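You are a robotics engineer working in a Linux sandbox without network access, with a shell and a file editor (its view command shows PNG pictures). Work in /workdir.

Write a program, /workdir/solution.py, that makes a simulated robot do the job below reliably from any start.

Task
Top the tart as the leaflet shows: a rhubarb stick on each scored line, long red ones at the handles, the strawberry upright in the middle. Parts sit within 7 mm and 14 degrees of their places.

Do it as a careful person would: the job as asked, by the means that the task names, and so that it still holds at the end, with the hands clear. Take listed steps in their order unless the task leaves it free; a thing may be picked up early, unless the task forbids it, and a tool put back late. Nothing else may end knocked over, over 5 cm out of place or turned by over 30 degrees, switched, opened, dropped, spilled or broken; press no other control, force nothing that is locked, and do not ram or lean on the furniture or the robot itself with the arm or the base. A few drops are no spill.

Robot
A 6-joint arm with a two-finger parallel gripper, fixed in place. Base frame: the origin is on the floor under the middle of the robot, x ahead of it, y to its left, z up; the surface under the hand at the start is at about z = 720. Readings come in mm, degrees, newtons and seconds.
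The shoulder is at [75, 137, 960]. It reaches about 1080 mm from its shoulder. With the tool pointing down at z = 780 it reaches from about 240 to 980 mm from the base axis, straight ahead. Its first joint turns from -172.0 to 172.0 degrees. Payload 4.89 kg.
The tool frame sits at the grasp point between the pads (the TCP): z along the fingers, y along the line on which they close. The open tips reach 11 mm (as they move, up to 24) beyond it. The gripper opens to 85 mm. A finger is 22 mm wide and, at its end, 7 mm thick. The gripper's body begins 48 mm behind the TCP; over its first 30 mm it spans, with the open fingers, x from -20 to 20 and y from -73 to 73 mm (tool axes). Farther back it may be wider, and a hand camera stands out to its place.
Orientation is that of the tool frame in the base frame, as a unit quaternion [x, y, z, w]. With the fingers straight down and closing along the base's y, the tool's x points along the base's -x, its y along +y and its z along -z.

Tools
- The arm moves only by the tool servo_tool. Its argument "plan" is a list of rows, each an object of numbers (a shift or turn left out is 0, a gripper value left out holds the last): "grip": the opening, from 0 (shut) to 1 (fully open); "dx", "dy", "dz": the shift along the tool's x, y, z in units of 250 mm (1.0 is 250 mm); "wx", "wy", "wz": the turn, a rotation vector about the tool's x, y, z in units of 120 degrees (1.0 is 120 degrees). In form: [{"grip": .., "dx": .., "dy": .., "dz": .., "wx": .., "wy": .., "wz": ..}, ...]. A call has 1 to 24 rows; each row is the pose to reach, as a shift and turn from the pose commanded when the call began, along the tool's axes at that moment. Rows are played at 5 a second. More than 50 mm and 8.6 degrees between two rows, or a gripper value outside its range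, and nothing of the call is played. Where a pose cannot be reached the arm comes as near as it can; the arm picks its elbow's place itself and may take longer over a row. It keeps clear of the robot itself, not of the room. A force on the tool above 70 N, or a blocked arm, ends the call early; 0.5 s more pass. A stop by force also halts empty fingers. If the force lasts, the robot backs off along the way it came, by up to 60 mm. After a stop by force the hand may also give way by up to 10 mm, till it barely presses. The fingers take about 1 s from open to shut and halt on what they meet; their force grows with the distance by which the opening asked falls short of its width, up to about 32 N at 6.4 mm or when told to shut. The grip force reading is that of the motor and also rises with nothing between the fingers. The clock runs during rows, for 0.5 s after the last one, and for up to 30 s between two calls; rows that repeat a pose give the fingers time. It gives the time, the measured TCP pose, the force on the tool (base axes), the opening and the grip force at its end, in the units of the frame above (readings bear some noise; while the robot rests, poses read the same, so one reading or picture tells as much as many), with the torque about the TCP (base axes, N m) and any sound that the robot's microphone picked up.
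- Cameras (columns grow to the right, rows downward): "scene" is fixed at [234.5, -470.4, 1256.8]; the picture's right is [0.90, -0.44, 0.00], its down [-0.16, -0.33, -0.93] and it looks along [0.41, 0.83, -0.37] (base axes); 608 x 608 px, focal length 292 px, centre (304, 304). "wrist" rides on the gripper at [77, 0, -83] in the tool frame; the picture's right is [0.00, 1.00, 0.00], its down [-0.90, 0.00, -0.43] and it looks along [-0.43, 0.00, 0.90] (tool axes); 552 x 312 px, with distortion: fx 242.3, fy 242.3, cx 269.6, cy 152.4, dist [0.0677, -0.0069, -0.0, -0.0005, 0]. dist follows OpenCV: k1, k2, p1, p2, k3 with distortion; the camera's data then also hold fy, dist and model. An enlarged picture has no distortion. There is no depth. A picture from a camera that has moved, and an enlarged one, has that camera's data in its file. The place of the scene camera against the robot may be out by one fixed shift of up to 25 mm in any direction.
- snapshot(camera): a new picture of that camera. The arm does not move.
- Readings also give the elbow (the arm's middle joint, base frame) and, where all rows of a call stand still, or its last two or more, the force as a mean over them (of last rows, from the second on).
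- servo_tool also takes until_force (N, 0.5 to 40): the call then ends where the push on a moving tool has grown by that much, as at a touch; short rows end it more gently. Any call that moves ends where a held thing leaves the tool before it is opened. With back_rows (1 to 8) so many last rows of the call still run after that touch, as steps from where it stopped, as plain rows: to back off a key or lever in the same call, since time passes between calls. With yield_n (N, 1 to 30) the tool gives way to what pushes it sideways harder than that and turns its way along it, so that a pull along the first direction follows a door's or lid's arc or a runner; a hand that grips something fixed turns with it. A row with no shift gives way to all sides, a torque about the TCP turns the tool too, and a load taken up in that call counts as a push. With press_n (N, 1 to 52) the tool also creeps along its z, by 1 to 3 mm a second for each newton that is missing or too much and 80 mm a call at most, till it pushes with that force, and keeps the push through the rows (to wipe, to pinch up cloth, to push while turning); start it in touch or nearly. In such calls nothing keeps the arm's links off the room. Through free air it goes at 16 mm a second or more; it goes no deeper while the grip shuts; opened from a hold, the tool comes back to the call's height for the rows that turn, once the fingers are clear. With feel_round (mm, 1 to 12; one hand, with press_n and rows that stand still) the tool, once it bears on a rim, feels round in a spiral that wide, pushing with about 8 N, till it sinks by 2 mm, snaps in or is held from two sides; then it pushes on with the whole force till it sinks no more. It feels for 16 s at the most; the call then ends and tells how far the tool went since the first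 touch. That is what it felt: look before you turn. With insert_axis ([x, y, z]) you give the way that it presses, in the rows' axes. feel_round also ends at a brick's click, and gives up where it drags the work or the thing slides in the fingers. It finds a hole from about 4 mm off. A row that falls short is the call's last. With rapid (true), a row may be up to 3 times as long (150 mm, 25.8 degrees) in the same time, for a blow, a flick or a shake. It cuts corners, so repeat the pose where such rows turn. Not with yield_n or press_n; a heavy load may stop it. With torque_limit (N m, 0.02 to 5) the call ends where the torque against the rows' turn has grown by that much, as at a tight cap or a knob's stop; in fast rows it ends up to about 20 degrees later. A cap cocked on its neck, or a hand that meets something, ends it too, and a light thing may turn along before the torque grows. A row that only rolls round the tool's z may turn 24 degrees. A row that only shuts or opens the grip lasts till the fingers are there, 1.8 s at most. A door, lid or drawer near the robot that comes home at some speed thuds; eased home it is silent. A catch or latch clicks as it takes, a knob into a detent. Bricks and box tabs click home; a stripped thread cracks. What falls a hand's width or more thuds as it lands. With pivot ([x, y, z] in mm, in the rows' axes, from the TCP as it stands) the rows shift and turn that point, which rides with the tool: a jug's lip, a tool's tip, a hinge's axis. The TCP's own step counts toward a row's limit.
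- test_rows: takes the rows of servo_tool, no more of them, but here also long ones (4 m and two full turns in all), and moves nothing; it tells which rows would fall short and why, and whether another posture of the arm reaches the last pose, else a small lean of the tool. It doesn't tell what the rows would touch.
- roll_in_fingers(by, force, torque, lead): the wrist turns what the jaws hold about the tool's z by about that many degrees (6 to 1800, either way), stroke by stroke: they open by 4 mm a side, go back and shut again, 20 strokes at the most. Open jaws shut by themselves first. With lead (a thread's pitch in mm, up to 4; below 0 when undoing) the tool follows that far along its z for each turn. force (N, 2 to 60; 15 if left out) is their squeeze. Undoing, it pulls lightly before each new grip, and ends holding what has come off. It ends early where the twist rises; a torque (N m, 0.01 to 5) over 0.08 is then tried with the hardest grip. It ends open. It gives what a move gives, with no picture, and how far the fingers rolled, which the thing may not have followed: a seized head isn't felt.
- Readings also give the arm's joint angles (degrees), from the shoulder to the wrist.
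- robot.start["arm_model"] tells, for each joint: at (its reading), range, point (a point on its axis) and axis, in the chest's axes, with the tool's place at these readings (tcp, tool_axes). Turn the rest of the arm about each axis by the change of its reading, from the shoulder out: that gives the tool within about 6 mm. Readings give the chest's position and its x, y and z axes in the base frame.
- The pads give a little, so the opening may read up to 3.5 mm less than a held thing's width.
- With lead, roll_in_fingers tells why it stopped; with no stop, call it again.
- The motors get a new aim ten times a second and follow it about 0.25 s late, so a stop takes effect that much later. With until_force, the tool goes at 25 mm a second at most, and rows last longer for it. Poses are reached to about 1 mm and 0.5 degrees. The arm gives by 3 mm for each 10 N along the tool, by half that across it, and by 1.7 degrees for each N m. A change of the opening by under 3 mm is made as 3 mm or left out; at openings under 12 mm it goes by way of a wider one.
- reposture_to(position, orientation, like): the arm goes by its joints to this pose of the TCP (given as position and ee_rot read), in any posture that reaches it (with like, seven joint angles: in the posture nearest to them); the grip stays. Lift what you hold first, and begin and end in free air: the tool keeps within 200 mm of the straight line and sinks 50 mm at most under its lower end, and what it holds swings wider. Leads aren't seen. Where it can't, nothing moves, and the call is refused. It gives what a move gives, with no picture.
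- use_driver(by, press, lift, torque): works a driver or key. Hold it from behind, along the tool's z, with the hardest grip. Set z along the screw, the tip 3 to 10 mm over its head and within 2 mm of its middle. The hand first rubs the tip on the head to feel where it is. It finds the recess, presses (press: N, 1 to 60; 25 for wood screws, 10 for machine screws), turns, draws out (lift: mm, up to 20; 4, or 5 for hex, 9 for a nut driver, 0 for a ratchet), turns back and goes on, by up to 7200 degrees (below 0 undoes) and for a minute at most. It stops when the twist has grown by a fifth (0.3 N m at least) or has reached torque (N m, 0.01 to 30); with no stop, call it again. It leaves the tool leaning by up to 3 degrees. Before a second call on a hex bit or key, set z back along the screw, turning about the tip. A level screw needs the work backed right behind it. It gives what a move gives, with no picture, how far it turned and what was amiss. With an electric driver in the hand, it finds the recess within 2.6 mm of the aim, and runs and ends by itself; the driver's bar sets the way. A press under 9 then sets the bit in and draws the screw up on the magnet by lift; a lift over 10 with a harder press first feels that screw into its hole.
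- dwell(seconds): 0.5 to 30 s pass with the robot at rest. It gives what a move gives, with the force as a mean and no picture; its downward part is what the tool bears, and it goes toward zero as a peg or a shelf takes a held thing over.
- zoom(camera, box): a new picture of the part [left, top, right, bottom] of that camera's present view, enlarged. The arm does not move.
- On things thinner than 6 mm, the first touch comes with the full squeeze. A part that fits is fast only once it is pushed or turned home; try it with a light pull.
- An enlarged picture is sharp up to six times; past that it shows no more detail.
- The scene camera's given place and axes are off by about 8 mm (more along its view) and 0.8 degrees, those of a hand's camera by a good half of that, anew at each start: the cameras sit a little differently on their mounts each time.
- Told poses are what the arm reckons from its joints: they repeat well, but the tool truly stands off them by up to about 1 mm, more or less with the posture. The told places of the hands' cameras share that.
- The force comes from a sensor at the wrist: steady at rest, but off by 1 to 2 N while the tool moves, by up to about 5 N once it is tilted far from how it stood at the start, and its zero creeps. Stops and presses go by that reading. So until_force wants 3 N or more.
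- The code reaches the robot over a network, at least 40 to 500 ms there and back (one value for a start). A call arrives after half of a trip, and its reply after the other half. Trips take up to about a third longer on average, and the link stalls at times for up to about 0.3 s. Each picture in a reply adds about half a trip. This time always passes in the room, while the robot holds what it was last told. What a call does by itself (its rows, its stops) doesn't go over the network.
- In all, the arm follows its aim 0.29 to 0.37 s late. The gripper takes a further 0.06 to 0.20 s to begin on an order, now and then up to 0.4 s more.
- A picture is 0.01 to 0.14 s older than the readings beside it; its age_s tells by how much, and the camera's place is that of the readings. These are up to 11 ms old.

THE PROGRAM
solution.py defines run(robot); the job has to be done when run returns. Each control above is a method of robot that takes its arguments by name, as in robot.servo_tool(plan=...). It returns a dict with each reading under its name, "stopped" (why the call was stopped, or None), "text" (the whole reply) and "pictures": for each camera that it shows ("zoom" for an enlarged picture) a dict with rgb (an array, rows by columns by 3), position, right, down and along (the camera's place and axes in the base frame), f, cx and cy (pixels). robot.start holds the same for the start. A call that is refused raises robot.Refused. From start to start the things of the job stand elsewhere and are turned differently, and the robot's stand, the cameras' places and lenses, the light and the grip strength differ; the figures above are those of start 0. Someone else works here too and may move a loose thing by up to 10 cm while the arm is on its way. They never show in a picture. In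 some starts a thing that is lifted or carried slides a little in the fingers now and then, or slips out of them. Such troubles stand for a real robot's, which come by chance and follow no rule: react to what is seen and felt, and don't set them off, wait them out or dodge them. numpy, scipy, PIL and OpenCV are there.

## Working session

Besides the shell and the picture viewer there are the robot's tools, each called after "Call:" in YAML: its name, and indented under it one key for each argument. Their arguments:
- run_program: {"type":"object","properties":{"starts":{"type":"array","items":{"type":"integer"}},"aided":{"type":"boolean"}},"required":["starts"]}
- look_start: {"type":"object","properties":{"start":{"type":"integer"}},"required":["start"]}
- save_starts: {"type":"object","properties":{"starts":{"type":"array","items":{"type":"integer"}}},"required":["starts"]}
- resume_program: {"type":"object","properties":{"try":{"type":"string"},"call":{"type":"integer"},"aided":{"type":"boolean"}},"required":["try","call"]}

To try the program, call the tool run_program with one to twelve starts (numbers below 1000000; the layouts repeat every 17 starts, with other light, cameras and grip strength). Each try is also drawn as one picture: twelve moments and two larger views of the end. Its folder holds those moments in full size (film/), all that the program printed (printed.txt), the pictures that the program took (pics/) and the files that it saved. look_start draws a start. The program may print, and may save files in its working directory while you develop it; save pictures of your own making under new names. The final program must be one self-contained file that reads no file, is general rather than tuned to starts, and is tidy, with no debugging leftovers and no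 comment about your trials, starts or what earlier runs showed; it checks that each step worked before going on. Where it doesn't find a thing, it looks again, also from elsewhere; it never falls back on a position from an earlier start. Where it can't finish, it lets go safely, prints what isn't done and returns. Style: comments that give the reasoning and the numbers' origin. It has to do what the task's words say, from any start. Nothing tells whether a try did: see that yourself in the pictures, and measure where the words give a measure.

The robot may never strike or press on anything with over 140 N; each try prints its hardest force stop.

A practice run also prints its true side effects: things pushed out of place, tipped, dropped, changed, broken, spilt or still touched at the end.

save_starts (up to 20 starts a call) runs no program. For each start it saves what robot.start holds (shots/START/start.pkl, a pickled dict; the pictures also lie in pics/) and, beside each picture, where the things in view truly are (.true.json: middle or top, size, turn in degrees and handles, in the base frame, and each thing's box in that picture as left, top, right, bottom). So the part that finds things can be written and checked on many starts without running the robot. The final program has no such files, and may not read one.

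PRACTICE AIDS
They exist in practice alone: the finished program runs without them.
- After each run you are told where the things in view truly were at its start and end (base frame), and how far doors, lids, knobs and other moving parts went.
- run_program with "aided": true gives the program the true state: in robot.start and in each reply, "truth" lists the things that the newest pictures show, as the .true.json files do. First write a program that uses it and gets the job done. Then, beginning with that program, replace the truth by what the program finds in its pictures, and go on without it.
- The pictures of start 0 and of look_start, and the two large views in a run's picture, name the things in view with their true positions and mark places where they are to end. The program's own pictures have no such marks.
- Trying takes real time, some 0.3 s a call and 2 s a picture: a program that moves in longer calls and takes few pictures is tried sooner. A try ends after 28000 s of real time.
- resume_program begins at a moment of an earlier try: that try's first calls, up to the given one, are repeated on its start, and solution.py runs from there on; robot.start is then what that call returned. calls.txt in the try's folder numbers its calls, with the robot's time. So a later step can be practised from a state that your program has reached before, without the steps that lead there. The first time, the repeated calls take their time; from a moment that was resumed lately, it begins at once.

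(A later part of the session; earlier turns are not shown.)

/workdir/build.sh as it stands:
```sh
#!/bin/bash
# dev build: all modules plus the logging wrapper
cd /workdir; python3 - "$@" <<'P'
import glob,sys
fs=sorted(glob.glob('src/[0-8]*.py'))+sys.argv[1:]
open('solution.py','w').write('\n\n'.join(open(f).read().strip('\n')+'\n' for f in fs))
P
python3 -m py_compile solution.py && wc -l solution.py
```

```bash
cd /workdir && cat src/70_job.py src/90_dev.py
```

```text
# --------------------------------------------------------------------------- the job

class Stuck(Exception):
    """The job can't be carried on."""


class Slot:
    """Where one part belongs."""

    def __init__(self, tart, kind, angle, radius):
        self.kind, self.angle = kind, angle
        self.pose = resting(kind, turn(UP, angle) @ tart.axes, tart.apply(radius * heading(angle)))
        self.part = None
        self.tries = self.misses = 0

    def __str__(self):
        return "the strawberry" if self.kind == "strawberry" else f"the {self.kind} stick {self.angle} degrees from the handle"

    def error(self, pose):
        """How far a part in this pose is from its place: mm and degrees."""
        off = self.pose.inverse() * pose
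        twist = 0 if self.kind == "strawberry" else wrap(bearing(off.axes[:, 0]), 180)
        return np.linalg.norm(off.p), np.hypot(twist, angle_between(off.axes[:, 2], UP))

    def accept(self, part):
        """Counts the part as placed if it lies well within the 7 mm and 14 degrees allowed. At
        first the limit is the 4 mm gap to its neighbours; after two misses it is eased."""
        mm, degrees = self.error(part.pose)
        share = 0.5 if self.misses < 2 else 0.75
        if part.kind == self.kind and mm < 7 * share and degrees < 14 * share:
            self.part, part.placed = part, True
        return part.placed


def leaflet_slots(tart):
    """In the leaflet's order. The radii are the middles of the scored lines; 0 degrees is at a handle."""
    rings = (("pink", 30, 37.0), ("red", 0, 82.5), ("green", 30, 82.5))
    return [Slot(tart, "strawberry", 0, 0)] + [Slot(tart, kind, first + 60 * k, radius)
                                               for kind, first, radius in rings for k in range(6)]


class Job:
    def __init__(self, robot):
        self.robot = robot
        self.arm = Arm(robot)
        self.eye = Eye(self.arm)
        self.world = None
        self.facing = 0.0               # the bearing across the table
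        self.slots = []
        self.searches = 0

    # ---- getting about

    def go(self, pose, opening, part=None, in_hand=None):
        """Travels to `pose`, holding `part` if `in_hand` is given, and feels its way where there
        is little room. Returns whether it got there."""
        load = in_hand.apply(CORNERS[part.kind]) if in_hand else None
        legs = Planner(self.arm, self.world, part).route(pose, max(opening, self.arm.opening), load)
        if legs is None:
            log('  no route to', pose.p)
            return False
        for cramped, group in groupby(legs, key=lambda leg: leg[1]):
            path = [pose for poses, _ in group for pose in poses]
            log('  cramped', len(path)) if cramped else None
            if not self.arm.play(path, None if in_hand else opening, **({"until_force": 8} if cramped else {})):
                log('  travel stopped', self.arm.pose.p, self.arm.reading['force'])
                return False
        return True

    def go_above(self, point, distance, opening=0.0, turn_by=0):
        """Aims the camera at `point` from as straight above as reach and room allow."""
        planner, routes = Planner(self.arm, self.world), 0
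        inward = unit((self.world.tart.p - point) * [1, 1, 0])
        choices = product((0, 50, 100), (15, 5, -5, -15), (1, 0.8), (0, -35, 35))
        for shift, pitch, scale, more in sorted(choices, key=lambda c: c[0] / 4 - c[1] - 60 * c[2] + abs(c[3]) / 2):
            pose = self.eye.aimed_at(point + shift * inward, scale * distance, self.facing + turn_by + more, pitch)
            if routes < 4 and planner.room(pose, opening) == 3:
                routes += 1
                if self.go(pose, opening):
                    return True
        return False

    # ---- the first look round

    def tart_guesses(self):
        """Where the tart may be: from the scene camera, and then from turning the hand's camera round."""
        ahead = np.array([300.0, 0.0, NOMINAL_TABLE + FILLING_DEPTH])
        home = self.arm.aim.at_height(max(self.arm.aim.p[2], NOMINAL_TABLE + CLUTTER_HEIGHT + 50))
        self.arm.move(home, opening=0)
        yield from tart_candidates(View(self.robot.start["pictures"]["scene"]), ahead[2], ahead, 900)
        for turn_by in (0, 60, -60, 120, -120):
            self.arm.move(self.arm.aim.at_height(home.p[2]), opening=0)
            self.arm.move(Pose(home.p, tool_axes(self.arm.azimuth(home.p) + turn_by, -15)))
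            yield from tart_candidates(self.eye.look(), ahead[2], home.p, 700)[:1]

    def find_tart(self):
        """Looks at each guess from above till one proves to be the tart, and maps the table round it."""
        arm, eye = self.arm, self.eye
        open_air = np.vstack([arm.shoulder + ring(300, 0), arm.pose.p + ring(120, 0)])
        for number, guess in enumerate(self.tart_guesses()):
            poses = [eye.aimed_at(guess, 420, arm.azimuth(guess), pitch) for pitch in (12, 4, -4, -12, -20)]
            pose = next((pose for pose in poses if arm.wrist(pose)[1]), None)
            if pose is None:
                continue
            # A doubtful guess may lie on a wall, so the hand feels its way there.
            path = arm.through([arm.aim.at_height(max(arm.aim.p[2], pose.p[2] - 20)), pose])
            arm.play(path, 0, **({"until_force": 12} if number else {}))
            view = eye.look()
            for centre in tart_candidates(view, guess[2], guess, 300)[:1]:
                if self.survey(view, centre, np.vstack([open_air, arm.wrist(arm.pose)[0][0] + ring(100, 0)])):
                    return
        raise Stuck("the tart was not found")

    def survey_points(self, shift=0):
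        """Two rows along the table, before and behind the boards' middles."""
        across, along = heading(self.facing), heading(self.facing + 90)
        return [self.world.tart.p + a * across + (b + shift) * along
                for a, b in ((-150, 0), (-170, 210), (70, 200), (90, 0), (60, -240), (-90, -430), (-170, -220))]

    def survey(self, view, centre, open_air):
        """Maps the table, then measures the camera's mounting and the tart's frame. Returns
        False if what lies at `centre` isn't a scored tart."""
        arm, eye = self.arm, self.eye
        filling = level_grid(centre, 60, 3, centre[2])
        clear = view.sample(view.clear, filling) > 0.99
        eye.cast = [np.median(view.sample(view.colour[i], filling)[clear]) - FILLING_COLOUR[i] for i in (0, 1)]
        views = [view.corrected(None, eye.cast)]
        self.world = World(views, Pose(centre, np.eye(3)), open_air, with_parts=False)
        self.facing = self.world.facing(arm.azimuth(centre))
        for number, point in enumerate(self.survey_points()):
            if self.go_above(point, 360):
                views.append(eye.look())
            if number in (0, 3, 6):                   # each new map frees the way to the next views
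                self.world = World(views, self.world.tart, open_air, with_parts=False)

        # Turned views tell the camera's shift across, leaning ones its shift along its sight.
        planner, close = Planner(arm, self.world), []
        for further in (0, 40):
            for turn_by, distance, pitch in ((-95, 250, 15), (-80, 190, -15), (0, 200, -15),
                                             (60, 190, -15), (80, 250, 15), (0, 260, 15)):
                poses = [eye.aimed_at(centre, distance + further + more, self.facing + turn_by, share * pitch)
                         for more, share in ((0, 1), (30, 1), (30, 0.5), (60, 0))]
                pose = next((pose for pose in poses if planner.room(pose, FULL_OPENING) == 3), None)
                if pose and self.go(pose, FULL_OPENING):
                    close.append(eye.look())
            found = calibrate(close[-6:], centre) if len(close) > 2 else None
            if found and found[2] < 0.8:
                fix, centre[2], _ = found
                frames = (read_scored_lines(view.corrected(fix, eye.cast), centre) for view in close[::-1])
                tart = next(filter(None, frames), None)
                if tart:
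                    eye.fix = fix
                    self.world = World([view.corrected(fix, eye.cast) for view in views], tart, open_air)
                    self.slots = leaflet_slots(tart)
                    log('calibrated', fix[:3], np.degrees(fix[3:]).round(2).tolist(), round(found[2], 2), len(views), len(close), 'tart', tart.p, round(bearing(tart.axes[:, 0]), 1))
                    log('parts', {k: sum(p.kind == k for p in self.world.parts) for k in CORNERS})
                    _keep_world(self.world)
                    return True
        return False

    def look_round(self, point, turn_by=0):
        if self.go_above(point, 300, turn_by=turn_by):
            self.world.observe(self.eye.look())

    def search(self, kind):
        """Looks over the table again, each time from other places, till a part of that kind turns up."""
        self.searches += 1
        log('search', kind)
        shift, turn_by = ((0, 0), (70, 45), (-70, -45))[self.searches % 3]
        for point in self.survey_points(shift):
            self.look_round(point, turn_by)
            if any(part.kind == kind and not part.placed and not part.failures for part in self.world.parts):
                return

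    # ---- taking a part

    def side_view(self, part, yaw, opening):
        """A close picture of the part from about 30 degrees to one side of a camera that
        looks towards `yaw`, or None."""
        planner, choices, routes = Planner(self.arm, self.world, part), [], 0
        for turn_by, pitch, side, height in product((0, -45, 45, -90, 90, 180), (0, -20, 20), (1, -1), (170, 220)):
            sight = side * 0.55 * heading(yaw + turn_by + 90) + np.tan(np.radians(pitch - 11)) * heading(yaw + turn_by)
            camera = part.pose.p + height * (UP + sight)
            rays = np.linspace(part.corners + 3 * UP, camera, 50)
            hidden = (self.world.read(planner.maps[0], rays) > rays[..., 2] + 1).any(0).mean()
            cost = (0.01 * abs(turn_by) + 0.03 * abs(pitch) + 0.01 * height + 8 * hidden
                    + 0.002 * np.linalg.norm(camera - self.world.tart.p))
            choices.append((cost, self.eye.tool_pose(camera, yaw + turn_by, pitch)))
        for _, pose in sorted(choices, key=lambda choice: choice[0]):
            if (routes < 4 and planner.room(pose, opening) == 3
                    and in_full_view(self.eye.view_from(pose, opening), part.kind, part.pose)):
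                routes += 1
                if self.go(pose, opening):
                    return self.eye.close_up(part.surroundings(32))
        return None

    def measure(self, part, views):
        """Fits the part to its close pictures. Returns False if they don't show it in one place."""
        score, pose = self.world.fit(part, views)
        log('  fit', part.kind, len(views), round(score, 2), _desc(pose), _truth(Part(part.kind, pose)))
        if score > 0.45:
            part.pose = pose
        return score > 0.45

    def approach(self, part, slot):
        """Looks at the part from two sides and ends above it. Returns the plan, or None if the
        part isn't as it was thought to be, can't be taken, or proves to lie in `slot` already."""
        def new_plan():
            return Planner(self.arm, self.world, part).plan(slot.pose if slot else None)

        kind, plan = part.kind, new_plan()
        yaw = self.arm.swing_and_roll(plan.grip.tool)[1] if plan else self.facing
        views = [self.side_view(part, yaw, plan.grip.opening if plan else 30)]
        if not views[0]:
            return None
        self.world.observe(views[0])
        if part not in self.world.parts or part.kind != kind:
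            log('  gone or other kind')
            return None
        self.measure(part, views)
        plan = new_plan()
        for _ in range(4):
            if plan and self.go(plan.grip.above, plan.grip.opening):
                views.append(self.eye.close_up(part.surroundings(14)))
            elif len(views) == 1:
                views.append(self.side_view(part, yaw + 90, 30))
            else:
                log('  no plan' if not plan else '  no way there')
                return None
            if not views[-1] or not self.measure(part, views) or slot and slot.accept(part):
                return None
            plan = new_plan()
            if plan:
                off = self.arm.aim.inverse() * plan.grip.above
                if np.linalg.norm(off.p) < 14 and Rotation.from_matrix(off.axes).magnitude() < np.radians(12):
                    return plan
        return None

    def holds(self, grip):
        return self.arm.reading["grip_force"] > 1 and abs(self.arm.opening - grip.width) < 3.5

    def take(self, part, grip):
        """Closes on the part and lifts it a little. Returns whether it is in the hand."""
        arm, back = self.arm, grip.above.p - grip.tool.p
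        if abs(arm.opening - grip.opening) > 2:
            arm.set_opening(grip.opening)
        arm.feel([(grip.tool.shifted(0.7 * back), 5), (grip.tool, 4)], 5)
        if np.linalg.norm(arm.pose.p - grip.tool.p) > 2.5:
            log('  blocked on the way down', arm.pose.p - grip.tool.p, arm.reading['force'])
            arm.move(arm.aim.shifted(back), step=15)
            return False
        if part.kind == "strawberry":
            # It bruises under a firm grip, so the fingers close by steps till they press with
            # 2 N. They only obey a change of at least 3 mm.
            for under in (1.0, 1.8, 2.6):
                arm.set_opening(grip.width - under + 3.3)
                arm.set_opening(grip.width - under)
                log('  berry', arm.opening, arm.reading['grip_force'])
                if arm.reading["grip_force"] > 2:
                    break
        else:
            arm.set_opening(grip.width - 5)
        log('  gripped', arm.opening, arm.reading['grip_force'], 'width', round(grip.width, 1), arm.reading['force'])
        if self.holds(grip) and arm.move(arm.aim.shifted(0.35 * back), step=10) and self.holds(grip):
            return True
        arm.set_opening(grip.opening)
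        arm.move(arm.aim.shifted(back), step=15)
        return False

    # ---- setting it down

    def seen_in_hand(self, part, in_hand):
        """The part's pose in the tool frame, from a picture. The pads fix its place across them and
        two of its turns, but it can slide between them. They hide a stick's sides, not its ends."""
        tool = self.arm.pose
        part.pose = tool * in_hand
        view = self.eye.close_up(part.surroundings(14))
        score, pose = fit_outline([view], part.kind, part.pose, (5, 0.3, 0.6, 0.2, 0.8, 0.2), tool.axes, ends_only=True)
        seen = tool.inverse() * pose
        log('  in hand', round(score, 2), seen.p - in_hand.p, Rotation.from_matrix(seen.axes @ in_hand.axes.T).as_rotvec(degrees=True), _truth(part, tool))
        return Pose(seen.p * [1, 0, 1], in_hand.axes) if score > 0.3 else in_hand

    def lower(self, tool):
        """Lowers the held part till it touches. Returns how far above `tool` that was."""
        arm = self.arm
        arm.feel([(tool.shifted(25 * UP), 5), (tool.shifted(5 * UP), 3.5), (tool.shifted(-5 * UP), 0.9)], 3)
        if arm.pose.p[2] > tool.p[2] + 2:               # the force reading may have been noise
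            arm.feel([(tool.shifted(-5 * UP), 1.0)], 3)
        log('  touch', arm.pose.p - tool.p)
        return arm.pose.p[2] - tool.p[2]

    def release(self, grip):
        self.arm.set_opening(min(grip.opening, grip.width + 8))
        self.arm.move(self.arm.aim.shifted((STAND_OFF + 6) * UP), step=15)

    def set_down(self, part, plan):
        """Carries the part to its goal and lets go of it there. Returns whether that worked."""
        arm, grip, in_hand = self.arm, plan.grip, plan.grip.in_hand
        above = (plan.goal * in_hand.inverse()).shifted(STAND_OFF * UP)
        arrived = any(self.holds(grip) and self.go(above, grip.width, part, in_hand) for _ in range(2))
        for _ in range(2):
            if not arrived or not self.holds(grip):
                break
            in_hand = self.seen_in_hand(part, in_hand)
            tool = plan.goal * in_hand.inverse()
            # Touching down much too early means that it has met a neighbour or the crust.
            if self.lower(tool) < 8 and self.holds(grip):
                part.pose = plan.goal
                self.release(grip)
                return True
            arm.move(above, step=15)
        if self.holds(grip):
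            self.put_aside(part, grip, in_hand)
        return False

    def put_aside(self, part, grip, in_hand):
        """Gets rid of a held part as gently as it can: on a free spot, or else where the hand is."""
        arm = self.arm
        log('  put aside')
        for spot in self.world.free_spots(part):
            tool = resting(part.kind, arm.aim.axes @ in_hand.axes, spot) * in_hand.inverse()
            if self.go(tool.shifted(STAND_OFF * UP), grip.width, part, in_hand):
                break
        arm.feel([(arm.aim.at_height(self.world.table_z + 15), 2.5)], 3)
        self.release(grip)

    # ---- checking

    def check(self, slot, part, view):
        """Marks the part as placed if the picture shows it in the slot, and as loose if not."""
        score, pose = fit_outline([view], part.kind, slot.pose, FLAT)
        log('  check', slot.kind, slot.angle, round(score, 2), 'off', np.array(slot.error(pose)), _truth(Part(part.kind, pose)))
        slot.part, part.placed = None, False
        if score > 0.5:
            part.pose = pose
            slot.accept(part)
        slot.misses += not part.placed
        return part.placed

    def inspect(self):
        """Checks every placed part from above and looks for strays. Returns whether all still lie well."""
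        unchecked, well = [slot for slot in self.slots if slot.part], True
        log('inspect')
        for turn_by in (0, 90, -90):
            if not self.go_above(self.world.tart.p, 270, FULL_OPENING, turn_by):
                continue
            whole = self.eye.look()
            visible = [slot for slot in unchecked if in_full_view(whole, slot.kind, slot.pose)]
            while visible:
                view = self.eye.close_up(visible[-1].part.surroundings(45))
                for slot in {visible[-1], *(slot for slot in visible if in_full_view(view, slot.kind, slot.pose))}:
                    well &= self.check(slot, slot.part, view)
                    visible.remove(slot)
                    unchecked.remove(slot)
            self.world.observe(whole)
            if not unchecked:
                break
        return well

    # ---- the work

    def choose(self, slot):
        """The part to move next for this slot: one that has strayed onto the tart, else the best of
        the right kind, or a neighbour that hems that one in. None if it is time to search."""
        loose = [part for part in self.world.parts if not part.placed]
        strays = [part for part in loose if part.failures < 3 and self.world.read(self.world.radius, part.pose.p) < CRUST_RADII[1]]
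        wanted = [part for part in loose if part.kind == slot.kind]
        part = min(strays or wanted, default=None,
                   key=lambda part: 200 * part.failures - 300 * part.quality + np.linalg.norm(part.pose.p - slot.pose.p))
        if part and part.failures and not Planner(self.arm, self.world, part).plan(slot.pose if part in wanted else None):
            near = [other for other in loose if other is not part and other.failures < 2
                    and np.linalg.norm(other.pose.p - part.pose.p) < 70]
            part = min(near, key=lambda other: np.linalg.norm(other.pose.p - part.pose.p), default=part)
        return None if part and part.failures > 1 and slot.tries % 3 == 0 else part

    def work_on(self, slot):
        """One move towards filling the slot."""
        part = self.choose(slot)
        if part is None:
            self.search(slot.kind)
            return
        log('slot', slot.kind, slot.angle, 'try', slot.tries, 'part', part.kind, part.pose.p, round(float(part.quality), 2))
        plan = self.approach(part, slot if part.kind == slot.kind else None)
        if part.placed:
            log('  in place already')
            return
        log('  plan', 'final' if plan.final else 'stage', round(plan.cost, 1), 'w', round(plan.grip.width), round(plan.grip.opening), 'lean', round(angle_between(plan.grip.tool.axes[:, 2], -UP)), 'in hand', plan.grip.in_hand.p, 'goal', _desc(plan.goal)) if plan else None
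        if not plan or not self.take(part, plan.grip):
            part.failures += 1
            mishap = part.pose.p
        elif not self.set_down(part, plan):
            log('  lost at', self.arm.pose.p, self.arm.opening)
            self.world.parts.remove(part)
            mishap = self.arm.pose.at_height(self.world.table_z).p
        elif plan.final and not self.check(slot, part, self.eye.close_up(part.surroundings(14))):
            mishap = slot.pose.p
        else:
            return
        # Something has moved or fallen. On the tart it may have pushed other parts.
        if self.world.read(self.world.radius, mishap) < CRUST_RADII[1] + 20:
            self.inspect()
        else:
            self.look_round(mishap)

    def run(self):
        self.find_tart()
        for _ in range(3):
            while slot := next((slot for slot in self.slots if not slot.part and slot.tries < 10), None):
                slot.tries += 1
                self.work_on(slot)
            self.inspect()
            loose = {part.kind for part in self.world.parts if not part.placed}
            again = [slot for slot in self.slots if not slot.part and (slot.kind in loose or slot.tries < 10)]
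            if not again:
                return
            for slot in again:
                slot.tries = 4


def run(robot):
    job = Job(robot)
    try:
        job.run()
    except (Stuck, robot.Refused) as trouble:
        print("Stopped:", trouble)
    missing = [str(slot) for slot in job.slots if not slot.part] if job.slots else ["everything"]
    print("Not done: " + "; ".join(missing) if missing else "The tart is topped.")


# ---- development only
import pickle, time, traceback
np.set_printoptions(precision=1, suppress=True, linewidth=200)
_LOG = open('log.txt', 'w'); _VIEWS = []; _STATE = {'clock': 0, 'calls': 0, 'truth': None}
def log(*a): print(f"[{_STATE['clock']:.0f}s c{_STATE['calls']} v{len(_VIEWS)}]", *a, file=_LOG, flush=True)
class _Spy:
    def __init__(s, r): s.r = r; s.start = r.start; s.Refused = r.Refused
    def __getattr__(s, n):
        f = getattr(s.r, n)
        def g(**k):
            out = f(**k); _STATE['calls'] += 1; _STATE['clock'] = out.get('clock', _STATE['clock'])
            if out.get('pictures'): _STATE['truth'] = out.get('truth')
            if out.get('stopped') and 'as much as was asked' not in out['stopped']: log('  stopped:', out['stopped'][:110], out['position'])
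            for w in ('thud', 'crack', 'short'):
                if w in out['text'] and n == 'servo_tool': log('  text:', out['text'][-200:].replace('\n', ' | ')); break
            return out
        return g
def _desc(p): return f"{p.p.round(1)} y{bearing(p.axes[:,0]):.0f} p{np.degrees(np.arcsin(np.clip(p.axes[2,0],-1,1))):.0f} r{np.degrees(np.arctan2(p.axes[2,1],p.axes[2,2])):.0f}"
def _truth(part, tool=None):
    T = _STATE['truth']; T = T['things'] if isinstance(T, dict) else T
    T = [t for t in T or [] if part.kind in t['name']]
    if not T: return ''
    t = min(T, key=lambda t: np.linalg.norm(part.pose.p - t['centre'])); e = t['centre'] - part.pose.p
    if np.linalg.norm(e) > 25: return '| TRUE ?'
    if tool is not None: e = e @ tool.axes
    return f"| TRUE d{e} dyaw {wrap(t['yaw'] - bearing(part.pose.axes[:, 0]), 180):.0f} tilt {t.get('tilt')}"
def _distinct(T):
    out = []
    for t in T:
        if all(angle_between(t[2].axes[:, 2], o[2].axes[:, 2]) > 12 for o in out): out.append(t)
    return out
_view0 = Eye._view
def _view1(self, picture):
    v = _view0(self, picture); v.index = len(_VIEWS)
    _VIEWS.append(dict(meta={k: x for k, x in picture.items() if k != 'rgb'}, fingers=v.fingers, fix=v.fix, cast=v.cast, truth=_STATE['truth'],
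                       pose=(self.arm.pose.p, self.arm.pose.axes), opening=self.arm.opening, calls=_STATE['calls']))
    return v
Eye._view = _view1
_run0 = run
def run(robot):
    t = time.process_time()
    try: _run0(_Spy(robot))
    except Exception: log(traceback.format_exc()); print(traceback.format_exc()[-900:])
    finally:
        pickle.dump(_VIEWS, open('views.pkl', 'wb')); print('clock', _STATE['clock'], 'calls', _STATE['calls'], 'views', len(_VIEWS), 'cpu', round(time.process_time() - t))
def _keep_world(w):
    import gzip
    d = {k: v for k, v in w.__dict__.items() if k not in ('grid', 'parts', 'tart')}
    d['tart'] = (w.tart.p, w.tart.axes); d['parts'] = [(p.kind, p.pose.p, p.pose.axes, p.quality) for p in w.parts]
    pickle.dump(d, gzip.open('world.pkl.gz', 'wb', 1))
```

```bash
cd /workdir && ./build.sh src/90_dev.py
```

```text
1642 solution.py
```

Call:
run_program:
  starts: [4,13,15,0,11,3]
  aided: true

```text
start 4: the program ran to its end; ended at 736 s after 345 calls; force stops 0; side effects: none; picture: runs/011_start4/film.png
truly, at the start (base frame, mm): long red rhubarb stick middle [444.0, 777.0, 736.0], turned 107.0 degrees; long green rhubarb stick middle [154.0, 751.0, 728.0], turned 42.0 degrees; long red rhubarb stick middle [534.0, 320.0, 736.0], turned 13.0 degrees; long green rhubarb stick middle [396.0, 825.0, 736.0], turned 33.0 degrees; long green rhubarb stick middle [714.0, 303.0, 736.0], turned -44.0 degrees; long red rhubarb stick middle [673.0, 385.0, 736.0], turned 94.0 degrees; long green rhubarb stick middle [315.0, 813.0, 736.0], turned 75.0 degrees; long red rhubarb stick middle [673.0, 269.0, 736.0], turned 91.0 degrees; long green rhubarb stick middle [614.0, 309.0, 736.0], turned 58.0 degrees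; long red rhubarb stick middle [396.0, 709.0, 736.0], turned -81.0 degrees; long green rhubarb stick middle [772.0, 448.0, 736.0], turned -45.0 degrees; short pink rhubarb stick middle [317.0, 672.0, 736.0], turned 175.0 degrees; short pink rhubarb stick middle [609.0, 402.0, 736.0], turned 20.0 degrees; short pink rhubarb stick middle [759.0, 522.0, 734.0], turned -137.0 degrees; short pink rhubarb stick middle [840.0, 414.0, 736.0], turned 46.0 degrees; short pink rhubarb stick middle [280.0, 744.0, 736.0], turned -172.0 degrees
truly, at the end (base frame, mm): long red rhubarb stick middle [451.0, 565.0, 750.0], turned -165.0 degrees; long green rhubarb stick middle [510.0, 665.0, 750.0], turned -75.0 degrees; long red rhubarb stick middle [509.0, 508.0, 750.0], turned 74.0 degrees; long green rhubarb stick middle [452.0, 608.0, 750.0], turned -15.0 degrees; long red rhubarb stick middle [552.0, 667.0, 750.0], turned 75.0 degrees; long green rhubarb stick middle [608.0, 566.0, 750.0], turned 165.0 degrees; long red rhubarb stick middle [588.0, 528.0, 750.0], turned 135.0 degrees; long green rhubarb stick middle [588.0, 644.0, 750.0], turned 45.0 degrees; long red rhubarb stick middle [610.0, 607.0, 750.0], turned -165.0 degrees; long green rhubarb stick middle [472.0, 528.0, 750.0], turned 45.0 degrees; long red rhubarb stick middle [471.0, 645.0, 750.0], turned -45.0 degrees; long green rhubarb stick middle [551.0, 507.0, 750.0], turned -76.0 degrees; short pink rhubarb stick middle [496.0, 596.0, 750.0], turned 165.0 degrees; short pink rhubarb stick middle [504.0, 560.0, 750.0], turned 45.0 degrees; short pink rhubarb stick middle [521.0, 625.0, 750.0], turned -76.0 degrees; short pink rhubarb stick middle [566.0, 577.0, 750.0], turned -15.0 degrees
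The tart is topped.
clock 735.5 calls 345 views 116 cpu 92

start 13: the program ran to its end; ended at 1459 s after 613 calls; force stops 0; side effects: tart berry broken; picture: runs/011_start13/film.png
truly, at the start (base frame, mm): long red rhubarb stick middle [386.0, 812.0, 736.0], turned 50.0 degrees; long green rhubarb stick middle [120.0, 776.0, 734.0], turned -110.0 degrees; long red rhubarb stick middle [469.0, 344.0, 736.0], turned -18.0 degrees; long green rhubarb stick middle [316.0, 825.0, 736.0], turned 35.0 degrees; long red rhubarb stick middle [347.0, 910.0, 732.0], turned 16.0 degrees; long green rhubarb stick middle [689.0, 343.0, 736.0], turned -50.0 degrees; long red rhubarb stick middle [656.0, 406.0, 736.0], turned -166.0 degrees; long green rhubarb stick middle [147.0, 839.0, 727.0], turned -135.0 degrees; long red rhubarb stick middle [590.0, 258.0, 736.0], turned 53.0 degrees; long green rhubarb stick middle [544.0, 319.0, 736.0], turned 54.0 degrees; long red rhubarb stick middle [286.0, 718.0, 736.0], turned 51.0 degrees; long green rhubarb stick middle [730.0, 487.0, 733.0], turned -17.0 degrees; short pink rhubarb stick middle [312.0, 650.0, 728.0], turned -124.0 degrees; short pink rhubarb stick middle [576.0, 395.0, 736.0], turned -167.0 degrees; short pink rhubarb stick middle [679.0, 530.0, 735.0], turned -11.0 degrees; short pink rhubarb stick middle [741.0, 417.0, 736.0], turned 134.0 degrees
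truly, at the end (base frame, mm): long red rhubarb stick middle [381.0, 567.0, 750.0], turned 15.0 degrees; long green rhubarb stick middle [539.0, 566.0, 750.0], turned 165.0 degrees; long red rhubarb stick middle [437.0, 506.0, 750.0], turned -106.0 degrees; long green rhubarb stick middle [380.0, 609.0, 750.0], turned -15.0 degrees; long red rhubarb stick middle [481.0, 667.0, 750.0], turned 75.0 degrees; long green rhubarb stick middle [480.0, 507.0, 750.0], turned -75.0 degrees; long red rhubarb stick middle [518.0, 528.0, 750.0], turned 134.0 degrees; long green rhubarb stick middle [518.0, 644.0, 750.0], turned -135.0 degrees; long red rhubarb stick middle [539.0, 608.0, 750.0], turned 15.0 degrees; long green rhubarb stick middle [400.0, 528.0, 750.0], turned 45.0 degrees; long red rhubarb stick middle [400.0, 646.0, 750.0], turned 135.0 degrees; long green rhubarb stick middle [438.0, 667.0, 750.0], turned -76.0 degrees; short pink rhubarb stick middle [424.0, 597.0, 750.0], turned -15.0 degrees; short pink rhubarb stick middle [432.0, 561.0, 750.0], turned -135.0 degrees; short pink rhubarb stick middle [469.0, 549.0, 750.0], turned -75.0 degrees; short pink rhubarb stick middle [495.0, 578.0, 750.0], turned -15.0 degrees
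The tart is topped.
clock 1457.3 calls 613 views 198 cpu 153

start 15: the program ran to its end; ended at 2208 s after 994 calls; force stops 0; side effects: none; picture: runs/011_start15/film.png
truly, at the start (base frame, mm): long red rhubarb stick middle [744.0, -415.0, 736.0], turned 121.0 degrees; long green rhubarb stick middle [633.0, -111.0, 736.0], turned 83.0 degrees; long red rhubarb stick middle [302.0, -510.0, 736.0], turned 157.0 degrees; long green rhubarb stick middle [764.0, -355.0, 736.0], turned 22.0 degrees; long red rhubarb stick middle [855.0, -300.0, 736.0], turned -22.0 degrees; long green rhubarb stick middle [255.0, -657.0, 736.0], turned -47.0 degrees; long red rhubarb stick middle [305.0, -636.0, 736.0], turned 178.0 degrees; long green rhubarb stick middle [790.0, -170.0, 727.0], turned 135.0 degrees; long red rhubarb stick middle [104.0, -587.0, 732.0], turned 14.0 degrees; long green rhubarb stick middle [187.0, -513.0, 735.0], turned -168.0 degrees; long red rhubarb stick middle [672.0, -356.0, 736.0], turned 112.0 degrees; long green rhubarb stick middle [362.0, -684.0, 736.0], turned -46.0 degrees; short pink rhubarb stick middle [529.0, -225.0, 736.0], turned 20.0 degrees; short pink rhubarb stick middle [369.0, -607.0, 736.0], turned -148.0 degrees; short pink rhubarb stick middle [442.0, -675.0, 736.0], turned -178.0 degrees; short pink rhubarb stick middle [349.0, -742.0, 736.0], turned 12.0 degrees
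truly, at the end (base frame, mm): long red rhubarb stick middle [458.0, -518.0, 750.0], turned 45.0 degrees; long green rhubarb stick middle [458.0, -401.0, 750.0], turned -45.0 degrees; long red rhubarb stick middle [496.0, -381.0, 750.0], turned 105.0 degrees; long green rhubarb stick middle [538.0, -380.0, 750.0], turned 75.0 degrees; long red rhubarb stick middle [538.0, -539.0, 750.0], turned -75.0 degrees; long green rhubarb stick middle [495.0, -539.0, 750.0], turned -105.0 degrees; long red rhubarb stick middle [437.0, -437.0, 750.0], turned 165.0 degrees; long green rhubarb stick middle [481.0, -264.0, 728.0], turned 150.0 degrees; long red rhubarb stick middle [596.0, -481.0, 750.0], turned -15.0 degrees; long green rhubarb stick middle [187.0, -513.0, 735.0], turned -168.0 degrees; long red rhubarb stick middle [574.0, -402.0, 750.0], turned 45.0 degrees; long green rhubarb stick middle [436.0, -481.0, 750.0], turned 14.0 degrees; short pink rhubarb stick middle [543.0, -486.0, 750.0], turned -45.0 degrees; short pink rhubarb stick middle [490.0, -432.0, 750.0], turned -46.0 degrees; short pink rhubarb stick middle [482.0, -469.0, 750.0], turned -165.0 degrees; short pink rhubarb stick middle [506.0, -497.0, 750.0], turned -105.0 degrees
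Not done: the green stick 270 degrees from the handle; the green stick 330 degrees from the handle
clock 2207.8 calls 994 views 275 cpu 224

start 0: the program ran to its end; ended at 4585 s after 2103 calls; force stops 0; side effects: none; picture: runs/011_start0/film.png
truly, at the start (base frame, mm): long red rhubarb stick middle [416.0, 630.0, 736.0], turned 51.0 degrees; long green rhubarb stick middle [210.0, 614.0, 736.0], turned 162.0 degrees; long red rhubarb stick middle [532.0, 148.0, 733.0], turned 32.0 degrees; long green rhubarb stick middle [496.0, 735.0, 728.0], turned 134.0 degrees; long red rhubarb stick middle [420.0, 785.0, 728.0], turned -34.0 degrees; long green rhubarb stick middle [737.0, 173.0, 736.0], turned 78.0 degrees; long red rhubarb stick middle [703.0, 212.0, 736.0], turned -137.0 degrees; long green rhubarb stick middle [238.0, 675.0, 734.0], turned -22.0 degrees; long red rhubarb stick middle [615.0, 46.0, 728.0], turned 143.0 degrees; long green rhubarb stick middle [637.0, 159.0, 736.0], turned -141.0 degrees; long red rhubarb stick middle [349.0, 563.0, 736.0], turned 52.0 degrees; long green rhubarb stick middle [793.0, 283.0, 736.0], turned -22.0 degrees; short pink rhubarb stick middle [319.0, 487.0, 736.0], turned -172.0 degrees; short pink rhubarb stick middle [640.0, 250.0, 736.0], turned 85.0 degrees; short pink rhubarb stick middle [732.0, 332.0, 736.0], turned 72.0 degrees; short pink rhubarb stick middle [791.0, 220.0, 736.0], turned -37.0 degrees
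truly, at the end (base frame, mm): long red rhubarb stick middle [450.0, 425.0, 750.0], turned 15.0 degrees; long green rhubarb stick middle [471.0, 388.0, 750.0], turned 46.0 degrees; long red rhubarb stick middle [532.0, 148.0, 733.0], turned 32.0 degrees; long green rhubarb stick middle [449.0, 466.0, 750.0], turned 165.0 degrees; long red rhubarb stick middle [509.0, 367.0, 750.0], turned -105.0 degrees; long green rhubarb stick middle [737.0, 173.0, 736.0], turned 78.0 degrees; long red rhubarb stick middle [703.0, 212.0, 736.0], turned -137.0 degrees; long green rhubarb stick middle [550.0, 365.0, 750.0], turned -74.0 degrees; long red rhubarb stick middle [615.0, 46.0, 728.0], turned 143.0 degrees; long green rhubarb stick middle [637.0, 159.0, 736.0], turned -141.0 degrees; long red rhubarb stick middle [470.0, 504.0, 750.0], turned 135.0 degrees; long green rhubarb stick middle [793.0, 283.0, 736.0], turned -22.0 degrees; short pink rhubarb stick middle [495.0, 455.0, 750.0], turned 165.0 degrees; short pink rhubarb stick middle [640.0, 250.0, 736.0], turned 85.0 degrees; short pink rhubarb stick middle [732.0, 332.0, 736.0], turned 72.0 degrees; short pink rhubarb stick middle [791.0, 220.0, 736.0], turned -37.0 degrees
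Not done: the pink stick 210 degrees from the handle; the pink stick 270 degrees from the handle; the pink stick 330 degrees from the handle; the red stick 180 degrees from the handle; the red stick 240 degrees from the handle; the red stick 300 degrees from the handle; the green stick 30 degrees from the handle; the green stick 210 degrees from the handle; the green stick 270 degrees from the handle; the green stick 330 degrees from the handle
clock 4584.3 calls 2103 views 923 cpu 1018

start 11: the program ran to its end; ended at 1195 s after 605 calls; force stops 0; side effects: none; picture: runs/011_start11/film.png
truly, at the start (base frame, mm): long green rhubarb stick middle [140.0, 572.0, 736.0], turned 14.0 degrees; long red rhubarb stick middle [448.0, 302.0, 728.0], turned 115.0 degrees; long green rhubarb stick middle [342.0, 732.0, 736.0], turned -1.0 degrees; long red rhubarb stick middle [269.0, 754.0, 736.0], turned 25.0 degrees; long green rhubarb stick middle [693.0, 219.0, 736.0], turned 43.0 degrees; long red rhubarb stick middle [652.0, 260.0, 736.0], turned 40.0 degrees; long green rhubarb stick middle [155.0, 654.0, 733.0], turned -153.0 degrees; long red rhubarb stick middle [643.0, 175.0, 736.0], turned 38.0 degrees; long green rhubarb stick middle [585.0, 192.0, 736.0], turned 42.0 degrees; long green rhubarb stick middle [750.0, 388.0, 735.0], turned 100.0 degrees; short pink rhubarb stick middle [218.0, 447.0, 728.0], turned 132.0 degrees; short pink rhubarb stick middle [596.0, 285.0, 736.0], turned 10.0 degrees; short pink rhubarb stick middle [663.0, 335.0, 736.0], turned 130.0 degrees; short pink rhubarb stick middle [783.0, 310.0, 736.0], turned 123.0 degrees; short pink rhubarb stick middle [187.0, 546.0, 736.0], turned 142.0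 degrees; strawberry middle [326.0, 401.0, 735.0], turned -77.0 degrees
truly, at the end (base frame, mm): long red rhubarb stick middle [575.0, 503.0, 750.0], turned 15.0 degrees; long green rhubarb stick middle [553.0, 540.0, 750.0], turned 45.0 degrees; long red rhubarb stick middle [415.0, 459.0, 750.0], turned -165.0 degrees; long green rhubarb stick middle [415.0, 501.0, 750.0], turned -15.0 degrees; long red rhubarb stick middle [269.0, 754.0, 736.0], turned 25.0 degrees; long green rhubarb stick middle [576.0, 459.0, 750.0], turned -14.0 degrees; long red rhubarb stick middle [474.0, 402.0, 750.0], turned 75.0 degrees; long green rhubarb stick middle [474.0, 561.0, 750.0], turned -75.0 degrees; long red rhubarb stick middle [554.0, 422.0, 750.0], turned -45.0 degrees; long green rhubarb stick middle [437.0, 423.0, 750.0], turned 45.0 degrees; long red rhubarb stick middle [436.0, 539.0, 750.0], turned -44.0 degrees; long green rhubarb stick middle [517.0, 403.0, 750.0], turned 107.0 degrees; short pink rhubarb stick middle [504.0, 445.0, 750.0], turned 105.0 degrees; short pink rhubarb stick middle [460.0, 490.0, 750.0], turned -15.0 degrees; short pink rhubarb stick middle [469.0, 455.0, 750.0], turned -135.0 degrees; short pink rhubarb stick middle [531.0, 471.0, 750.0], turned 165.0 degrees
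Not done: the red stick 300 degrees from the handle
clock 1193.5 calls 605 views 216 cpu 189

start 3: the program ran to its end; ended at 889 s after 431 calls; force stops 0; side effects: none; picture: runs/011_start3/film.png
truly, at the start (base frame, mm): long red rhubarb stick middle [447.0, 683.0, 736.0], turned 39.0 degrees; long green rhubarb stick middle [146.0, 692.0, 728.0], turned 36.0 degrees; long red rhubarb stick middle [563.0, 270.0, 736.0], turned -69.0 degrees; long red rhubarb stick middle [347.0, 811.0, 736.0], turned 157.0 degrees; long green rhubarb stick middle [728.0, 255.0, 736.0], turned 43.0 degrees; long red rhubarb stick middle [688.0, 295.0, 736.0], turned 40.0 degrees; long green rhubarb stick middle [245.0, 676.0, 736.0], turned -139.0 degrees; long red rhubarb stick middle [661.0, 187.0, 736.0], turned 53.0 degrees; long green rhubarb stick middle [621.0, 228.0, 736.0], turned 42.0 degrees; long red rhubarb stick middle [309.0, 606.0, 736.0], turned 27.0 degrees; long green rhubarb stick middle [824.0, 401.0, 731.0], turned 149.0 degrees; short pink rhubarb stick middle [235.0, 545.0, 736.0], turned -120.0 degrees; short pink rhubarb stick middle [642.0, 317.0, 736.0], turned 4.0 degrees; short pink rhubarb stick middle [660.0, 371.0, 736.0], turned -167.0 degrees; short pink rhubarb stick middle [196.0, 595.0, 736.0], turned 137.0 degrees; strawberry middle [310.0, 476.0, 734.0], turned 79.0 degrees
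truly, at the end (base frame, mm): long red rhubarb stick middle [473.0, 574.0, 750.0], turned -45.0 degrees; long green rhubarb stick middle [588.0, 574.0, 750.0], turned 45.0 degrees; long red rhubarb stick middle [509.0, 436.0, 750.0], turned -105.0 degrees; long green rhubarb stick middle [609.0, 495.0, 750.0], turned -15.0 degrees; long red rhubarb stick middle [553.0, 596.0, 750.0], turned 75.0 degrees; long green rhubarb stick middle [553.0, 437.0, 750.0], turned 105.0 degrees; long red rhubarb stick middle [589.0, 458.0, 750.0], turned 135.0 degrees; long green rhubarb stick middle [450.0, 539.0, 750.0], turned 165.0 degrees; long red rhubarb stick middle [610.0, 539.0, 750.0], turned 15.0 degrees; long green rhubarb stick middle [471.0, 457.0, 750.0], turned 45.0 degrees; long red rhubarb stick middle [451.0, 495.0, 750.0], turned 15.0 degrees; long green rhubarb stick middle [510.0, 596.0, 750.0], turned 105.0 degrees; short pink rhubarb stick middle [557.0, 543.0, 750.0], turned -135.0 degrees; short pink rhubarb stick middle [505.0, 491.0, 750.0], turned 45.0 degrees; short pink rhubarb stick middle [495.0, 526.0, 750.0], turned 165.0 degrees; short pink rhubarb stick middle [540.0, 479.0, 750.0], turned 105.0 degrees
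The tart is topped.
clock 888.8 calls 431 views 144 cpu 112
```

```bash
cd /workdir && ls runs/011_start13 && grep -v "trials" runs/011_start13/log.txt | cut -c1-190 | head -70
```

```text
calls.txt
film
film.png
log.txt
pics
printed.txt
solution.py
views.pkl
world.pkl.gz
[58s c29 v14] calibrated [-1.3  3.4  0.1] [0.09, -0.11, 0.45] 0.15 8 6 tart [460.  586.5 742.6] 134.8
[58s c29 v14] parts {'strawberry': 1, 'pink': 6, 'red': 6, 'green': 6}
[58s c29 v14] slot strawberry 0 try 1 part strawberry [388.9 364.5 735.3] 0.9
[75s c31 v15]   fit strawberry 1 0.93 [388.5 365.5 735.1] y-1 p-0 r0 
[78s c33 v16]   fit strawberry 2 0.91 [388.5 365.3 735.1] y-2 p-0 r0 
[78s c33 v16]   plan final 0.0 w 27 47 lean 0 in hand [ 0.   0.  12.3] goal [460.  586.5 757.1] y-15 p0 r0
[86s c36 v16]   berry 24.9 28.4
[86s c36 v16]   gripped 24.9 28.4 width 27.0 [-0.1, -0.1, 0.5]
[87s c37 v16]   stopped: stopped in row 1: the held thing left the tool; the commanded pose is now the measured one [388.2, 365.6, 750.0]
[92s c41 v17] slot strawberry 0 try 2 part strawberry [388.1 365.8 735.3] 0.89
[96s c43 v18]   fit strawberry 1 0.87 [388.1 365.9 735.1] y-0 p0 r-0 
[100s c45 v19]   fit strawberry 2 0.75 [388.1 365.8 735.1] y-0 p0 r-0 
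[100s c45 v19]   plan final 0.0 w 27 47 lean 0 in hand [ 0.   0.  12.3] goal [460.  586.5 757.1] y-15 p0 r0
[108s c48 v19]   berry 26.0 0.1
[111s c50 v19]   berry 25.3 0.6
[113s c52 v19]   berry 24.9 1.5
[113s c52 v19]   gripped 24.9 1.5 width 27.0 [-0.2, -0.2, 0.6]
[118s c55 v20]   in hand 0.63 [-0.1  0.1  0.3] [-0.  -0.3 -0. ] 
[124s c56 v20]   touch [ 0.1  0.  -0.9]
[127s c59 v21]   check strawberry 0 0.52 off [1.4 0. ] 
[127s c59 v21] slot pink 30 try 1 part pink [311.6 655.7 728.5] 0.79
[131s c61 v22]   fit pink 1 0.82 [312.6 650.9 728.4] y56 p0 r90 | TRUE d[-0.6 -0.9 -0.4] dyaw 0 tilt 177
[134s c63 v23]   fit pink 2 0.41 [312.6 650.9 728.4] y56 p0 r90 | TRUE ?
[137s c65 v24] slot pink 30 try 2 part pink [288.2 564.8 728.5] 0.82
[141s c67 v25]   fit pink 1 0.8 [288.7 568.2 728.4] y52 p0 r90 | TRUE d[ 0.3 -0.2 -0.4] dyaw -0 tilt 177
[144s c69 v26]   fit pink 2 0.73 [289.  567.9 728.4] y52 p0 r90 | TRUE d[ 0.   0.1 -0.4] dyaw 0 tilt 177
[144s c69 v26]   plan stage 16.0 w 16 28 lean 0 in hand [ 0.   0.  18.5] goal [264.  570.5 728.4] y60 p0 r90
[150s c71 v26]   gripped 15.2 18.1 width 15.7 [0.2, 0.1, -0.2]
[154s c74 v27]   in hand 0.47 [-0.7  0.  -0.2] [-0.  -0.4  0. ] | TRUE d[0.2 1.1 0.8] dyaw 0 tilt 177
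[159s c75 v27]   touch [-0.3  0.3  0.6]
[163s c77 v27] slot pink 30 try 3 part pink [264.  570.5 728.4] 0.9
[168s c79 v28]   fit pink 1 0.73 [262.2 570.9 728.4] y60 p-0 r90 | TRUE d[-0.2  0.1 -0.4] dyaw 0 tilt 177
[171s c81 v29]   fit pink 2 0.67 [262.4 571.  728.4] y60 p-0 r90 | TRUE d[-0.4  0.  -0.4] dyaw 0 tilt 177
[171s c81 v29]   plan stage 13.2 w 32 44 lean 30 in hand [-4.   0.  25.4] goal [264.  570.5 728.5] y90 p0 r0
[178s c83 v29]   gripped 30.8 19.8 width 32.0 [1.0, 0.5, 0.4]
[183s c86 v30]   in hand 0.6 [ 2.3 -0.1 -0.2] [-0.  0.  0.] | TRUE d[ 0.2  0.3 -1.2] dyaw 0 tilt 86
[189s c87 v30]   touch [-0.3  0.   0.8]
[192s c89 v30] slot pink 30 try 4 part pink [264.  570.5 728.5] 0.82
[198s c91 v31]   fit pink 1 0.91 [264.3 570.6 728.4] y90 p0 r90 | TRUE d[-0.3 -0.6 -1.4] dyaw 0 tilt 100
[203s c93 v32]   fit pink 2 0.77 [264.3 570.4 728.4] y90 p0 r90 | TRUE d[-0.3 -0.4 -1.4] dyaw 0 tilt 100
[203s c93 v32]   plan stage 13.2 w 32 44 lean 30 in hand [-4.   0.  25.4] goal [264.  570.5 728.5] y90 p0 r0
[209s c95 v32]   gripped 30.8 20.3 width 32.0 [1.0, -0.1, 0.8]
[215s c98 v33]   in hand 0.63 [ 1.6 -0.  -0.2] [-0. -0.  0.] | TRUE d[-0.5 -0.4 -0.9] dyaw -0 tilt 9
[220s c99 v33]   touch [-0.3  0.   1.8]
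[224s c101 v33] slot pink 30 try 5 part pink [264.  570.5 728.5] 0.88
[229s c103 v34]   fit pink 1 0.93 [260.4 570.9 728.4] y90 p0 r-90 | TRUE d[ 0.6  0.1 -0.4] dyaw -0 tilt 0
[235s c105 v35]   fit pink 2 0.74 [260.3 571.1 728.4] y90 p0 r-90 | TRUE d[ 0.7 -0.1 -0.4] dyaw -0 tilt 0
[235s c105 v35]   plan stage 12.9 w 32 44 lean 60 in hand [-4.   0.  25.4] goal [264.  570.5 728.5] y90 p0 r0
[242s c107 v35]   gripped 30.8 17.0 width 32.0 [-1.6, 0.7, -0.5]
[248s c110 v36]   in hand 0.5 [ 0.5  0.1 -0.1] [0. 0. 0.] | TRUE d[-0.1 -0.2  2.1] dyaw 0 tilt 90
[253s c111 v36]   touch [0.7 0.1 0.9]
[256s c113 v36] slot pink 30 try 6 part pink [264.  570.5 728.5] 0.87
[261s c115 v37]   fit pink 1 0.92 [264.6 571.1 728.4] y89 p0 r90 | TRUE d[-0.6 -0.1 -1.4] dyaw 1 tilt 100
[266s c117 v38]   fit pink 2 0.77 [264.6 571.  728.4] y89 p0 r90 | TRUE d[-0.6  0.  -1.4] dyaw 1 tilt 100
[266s c117 v38]   plan stage 13.2 w 32 44 lean 30 in hand [-4.  -0.  25.4] goal [264.  570.5 728.5] y90 p0 r0
[273s c119 v38]   gripped 30.8 20.1 width 32.0 [0.8, 0.1, 0.2]
[278s c122 v39]   in hand 0.69 [ 1.7 -0.  -0.2] [-0. -0.  0.] | TRUE d[-0.4 -0.4 -0.2] dyaw 1 tilt 10
[284s c123 v39]   touch [-0.5  0.   1.9]
[287s c125 v39] slot pink 30 try 7 part pink [264.  570.5 728.5] 0.89
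[292s c127 v40]   fit pink 1 0.94 [260.6 571.  728.4] y90 p0 r-90 | TRUE d[ 0.4 -0.  -0.4] dyaw -0 tilt 0
[298s c129 v41]   fit pink 2 0.73 [261.2 571.2 728.5] y90 p0 r0 | TRUE d[-0.2 -0.2 -0.5] dyaw 0 tilt 0
[304s c131 v42]   fit pink 3 0.75 [261.4 571.1 728.5] y90 p0 r0 | TRUE d[-0.4 -0.1 -0.5] dyaw 0 tilt 0
[304s c131 v42]   plan final 0.1 w 16 28 lean 0 in hand [ 0.   0.  18.5] goal [424.3 596.2 750.5] y165 p0 r0
[311s c133 v42]   gripped 15.2 20.5 width 15.6 [0.0, -0.1, 0.3]
[317s c136 v43]   in hand 0.68 [ 0.2 -0.  -0.1] [-0.  -0.2  0. ] | TRUE d[-0.9 -0.9  0.6] dyaw 0 tilt 0
[322s c137 v43]   touch [ 0.4 -0.3  0.4]
[326s c140 v44]   check pink 30 0.89 off [0.6 0.1] | TRUE d[-0.7  1.1 -0.5] dyaw 0 tilt 0
[326s c140 v44] slot pink 90 try 1 part pink [575.5 395.1 736.5] 0.88
[333s c142 v45]   fit pink 1 0.89 [575.8 393.4 736.5] y13 p-0 r0 | TRUE d[ 0.2  1.6 -0.5] dyaw -0 tilt 0
[336s c144 v46]   fit pink 2 0.75 [575.6 394.  736.5] y13 p0 r-0 | TRUE d[ 0.4  1.  -0.5] dyaw -0 tilt 0
```

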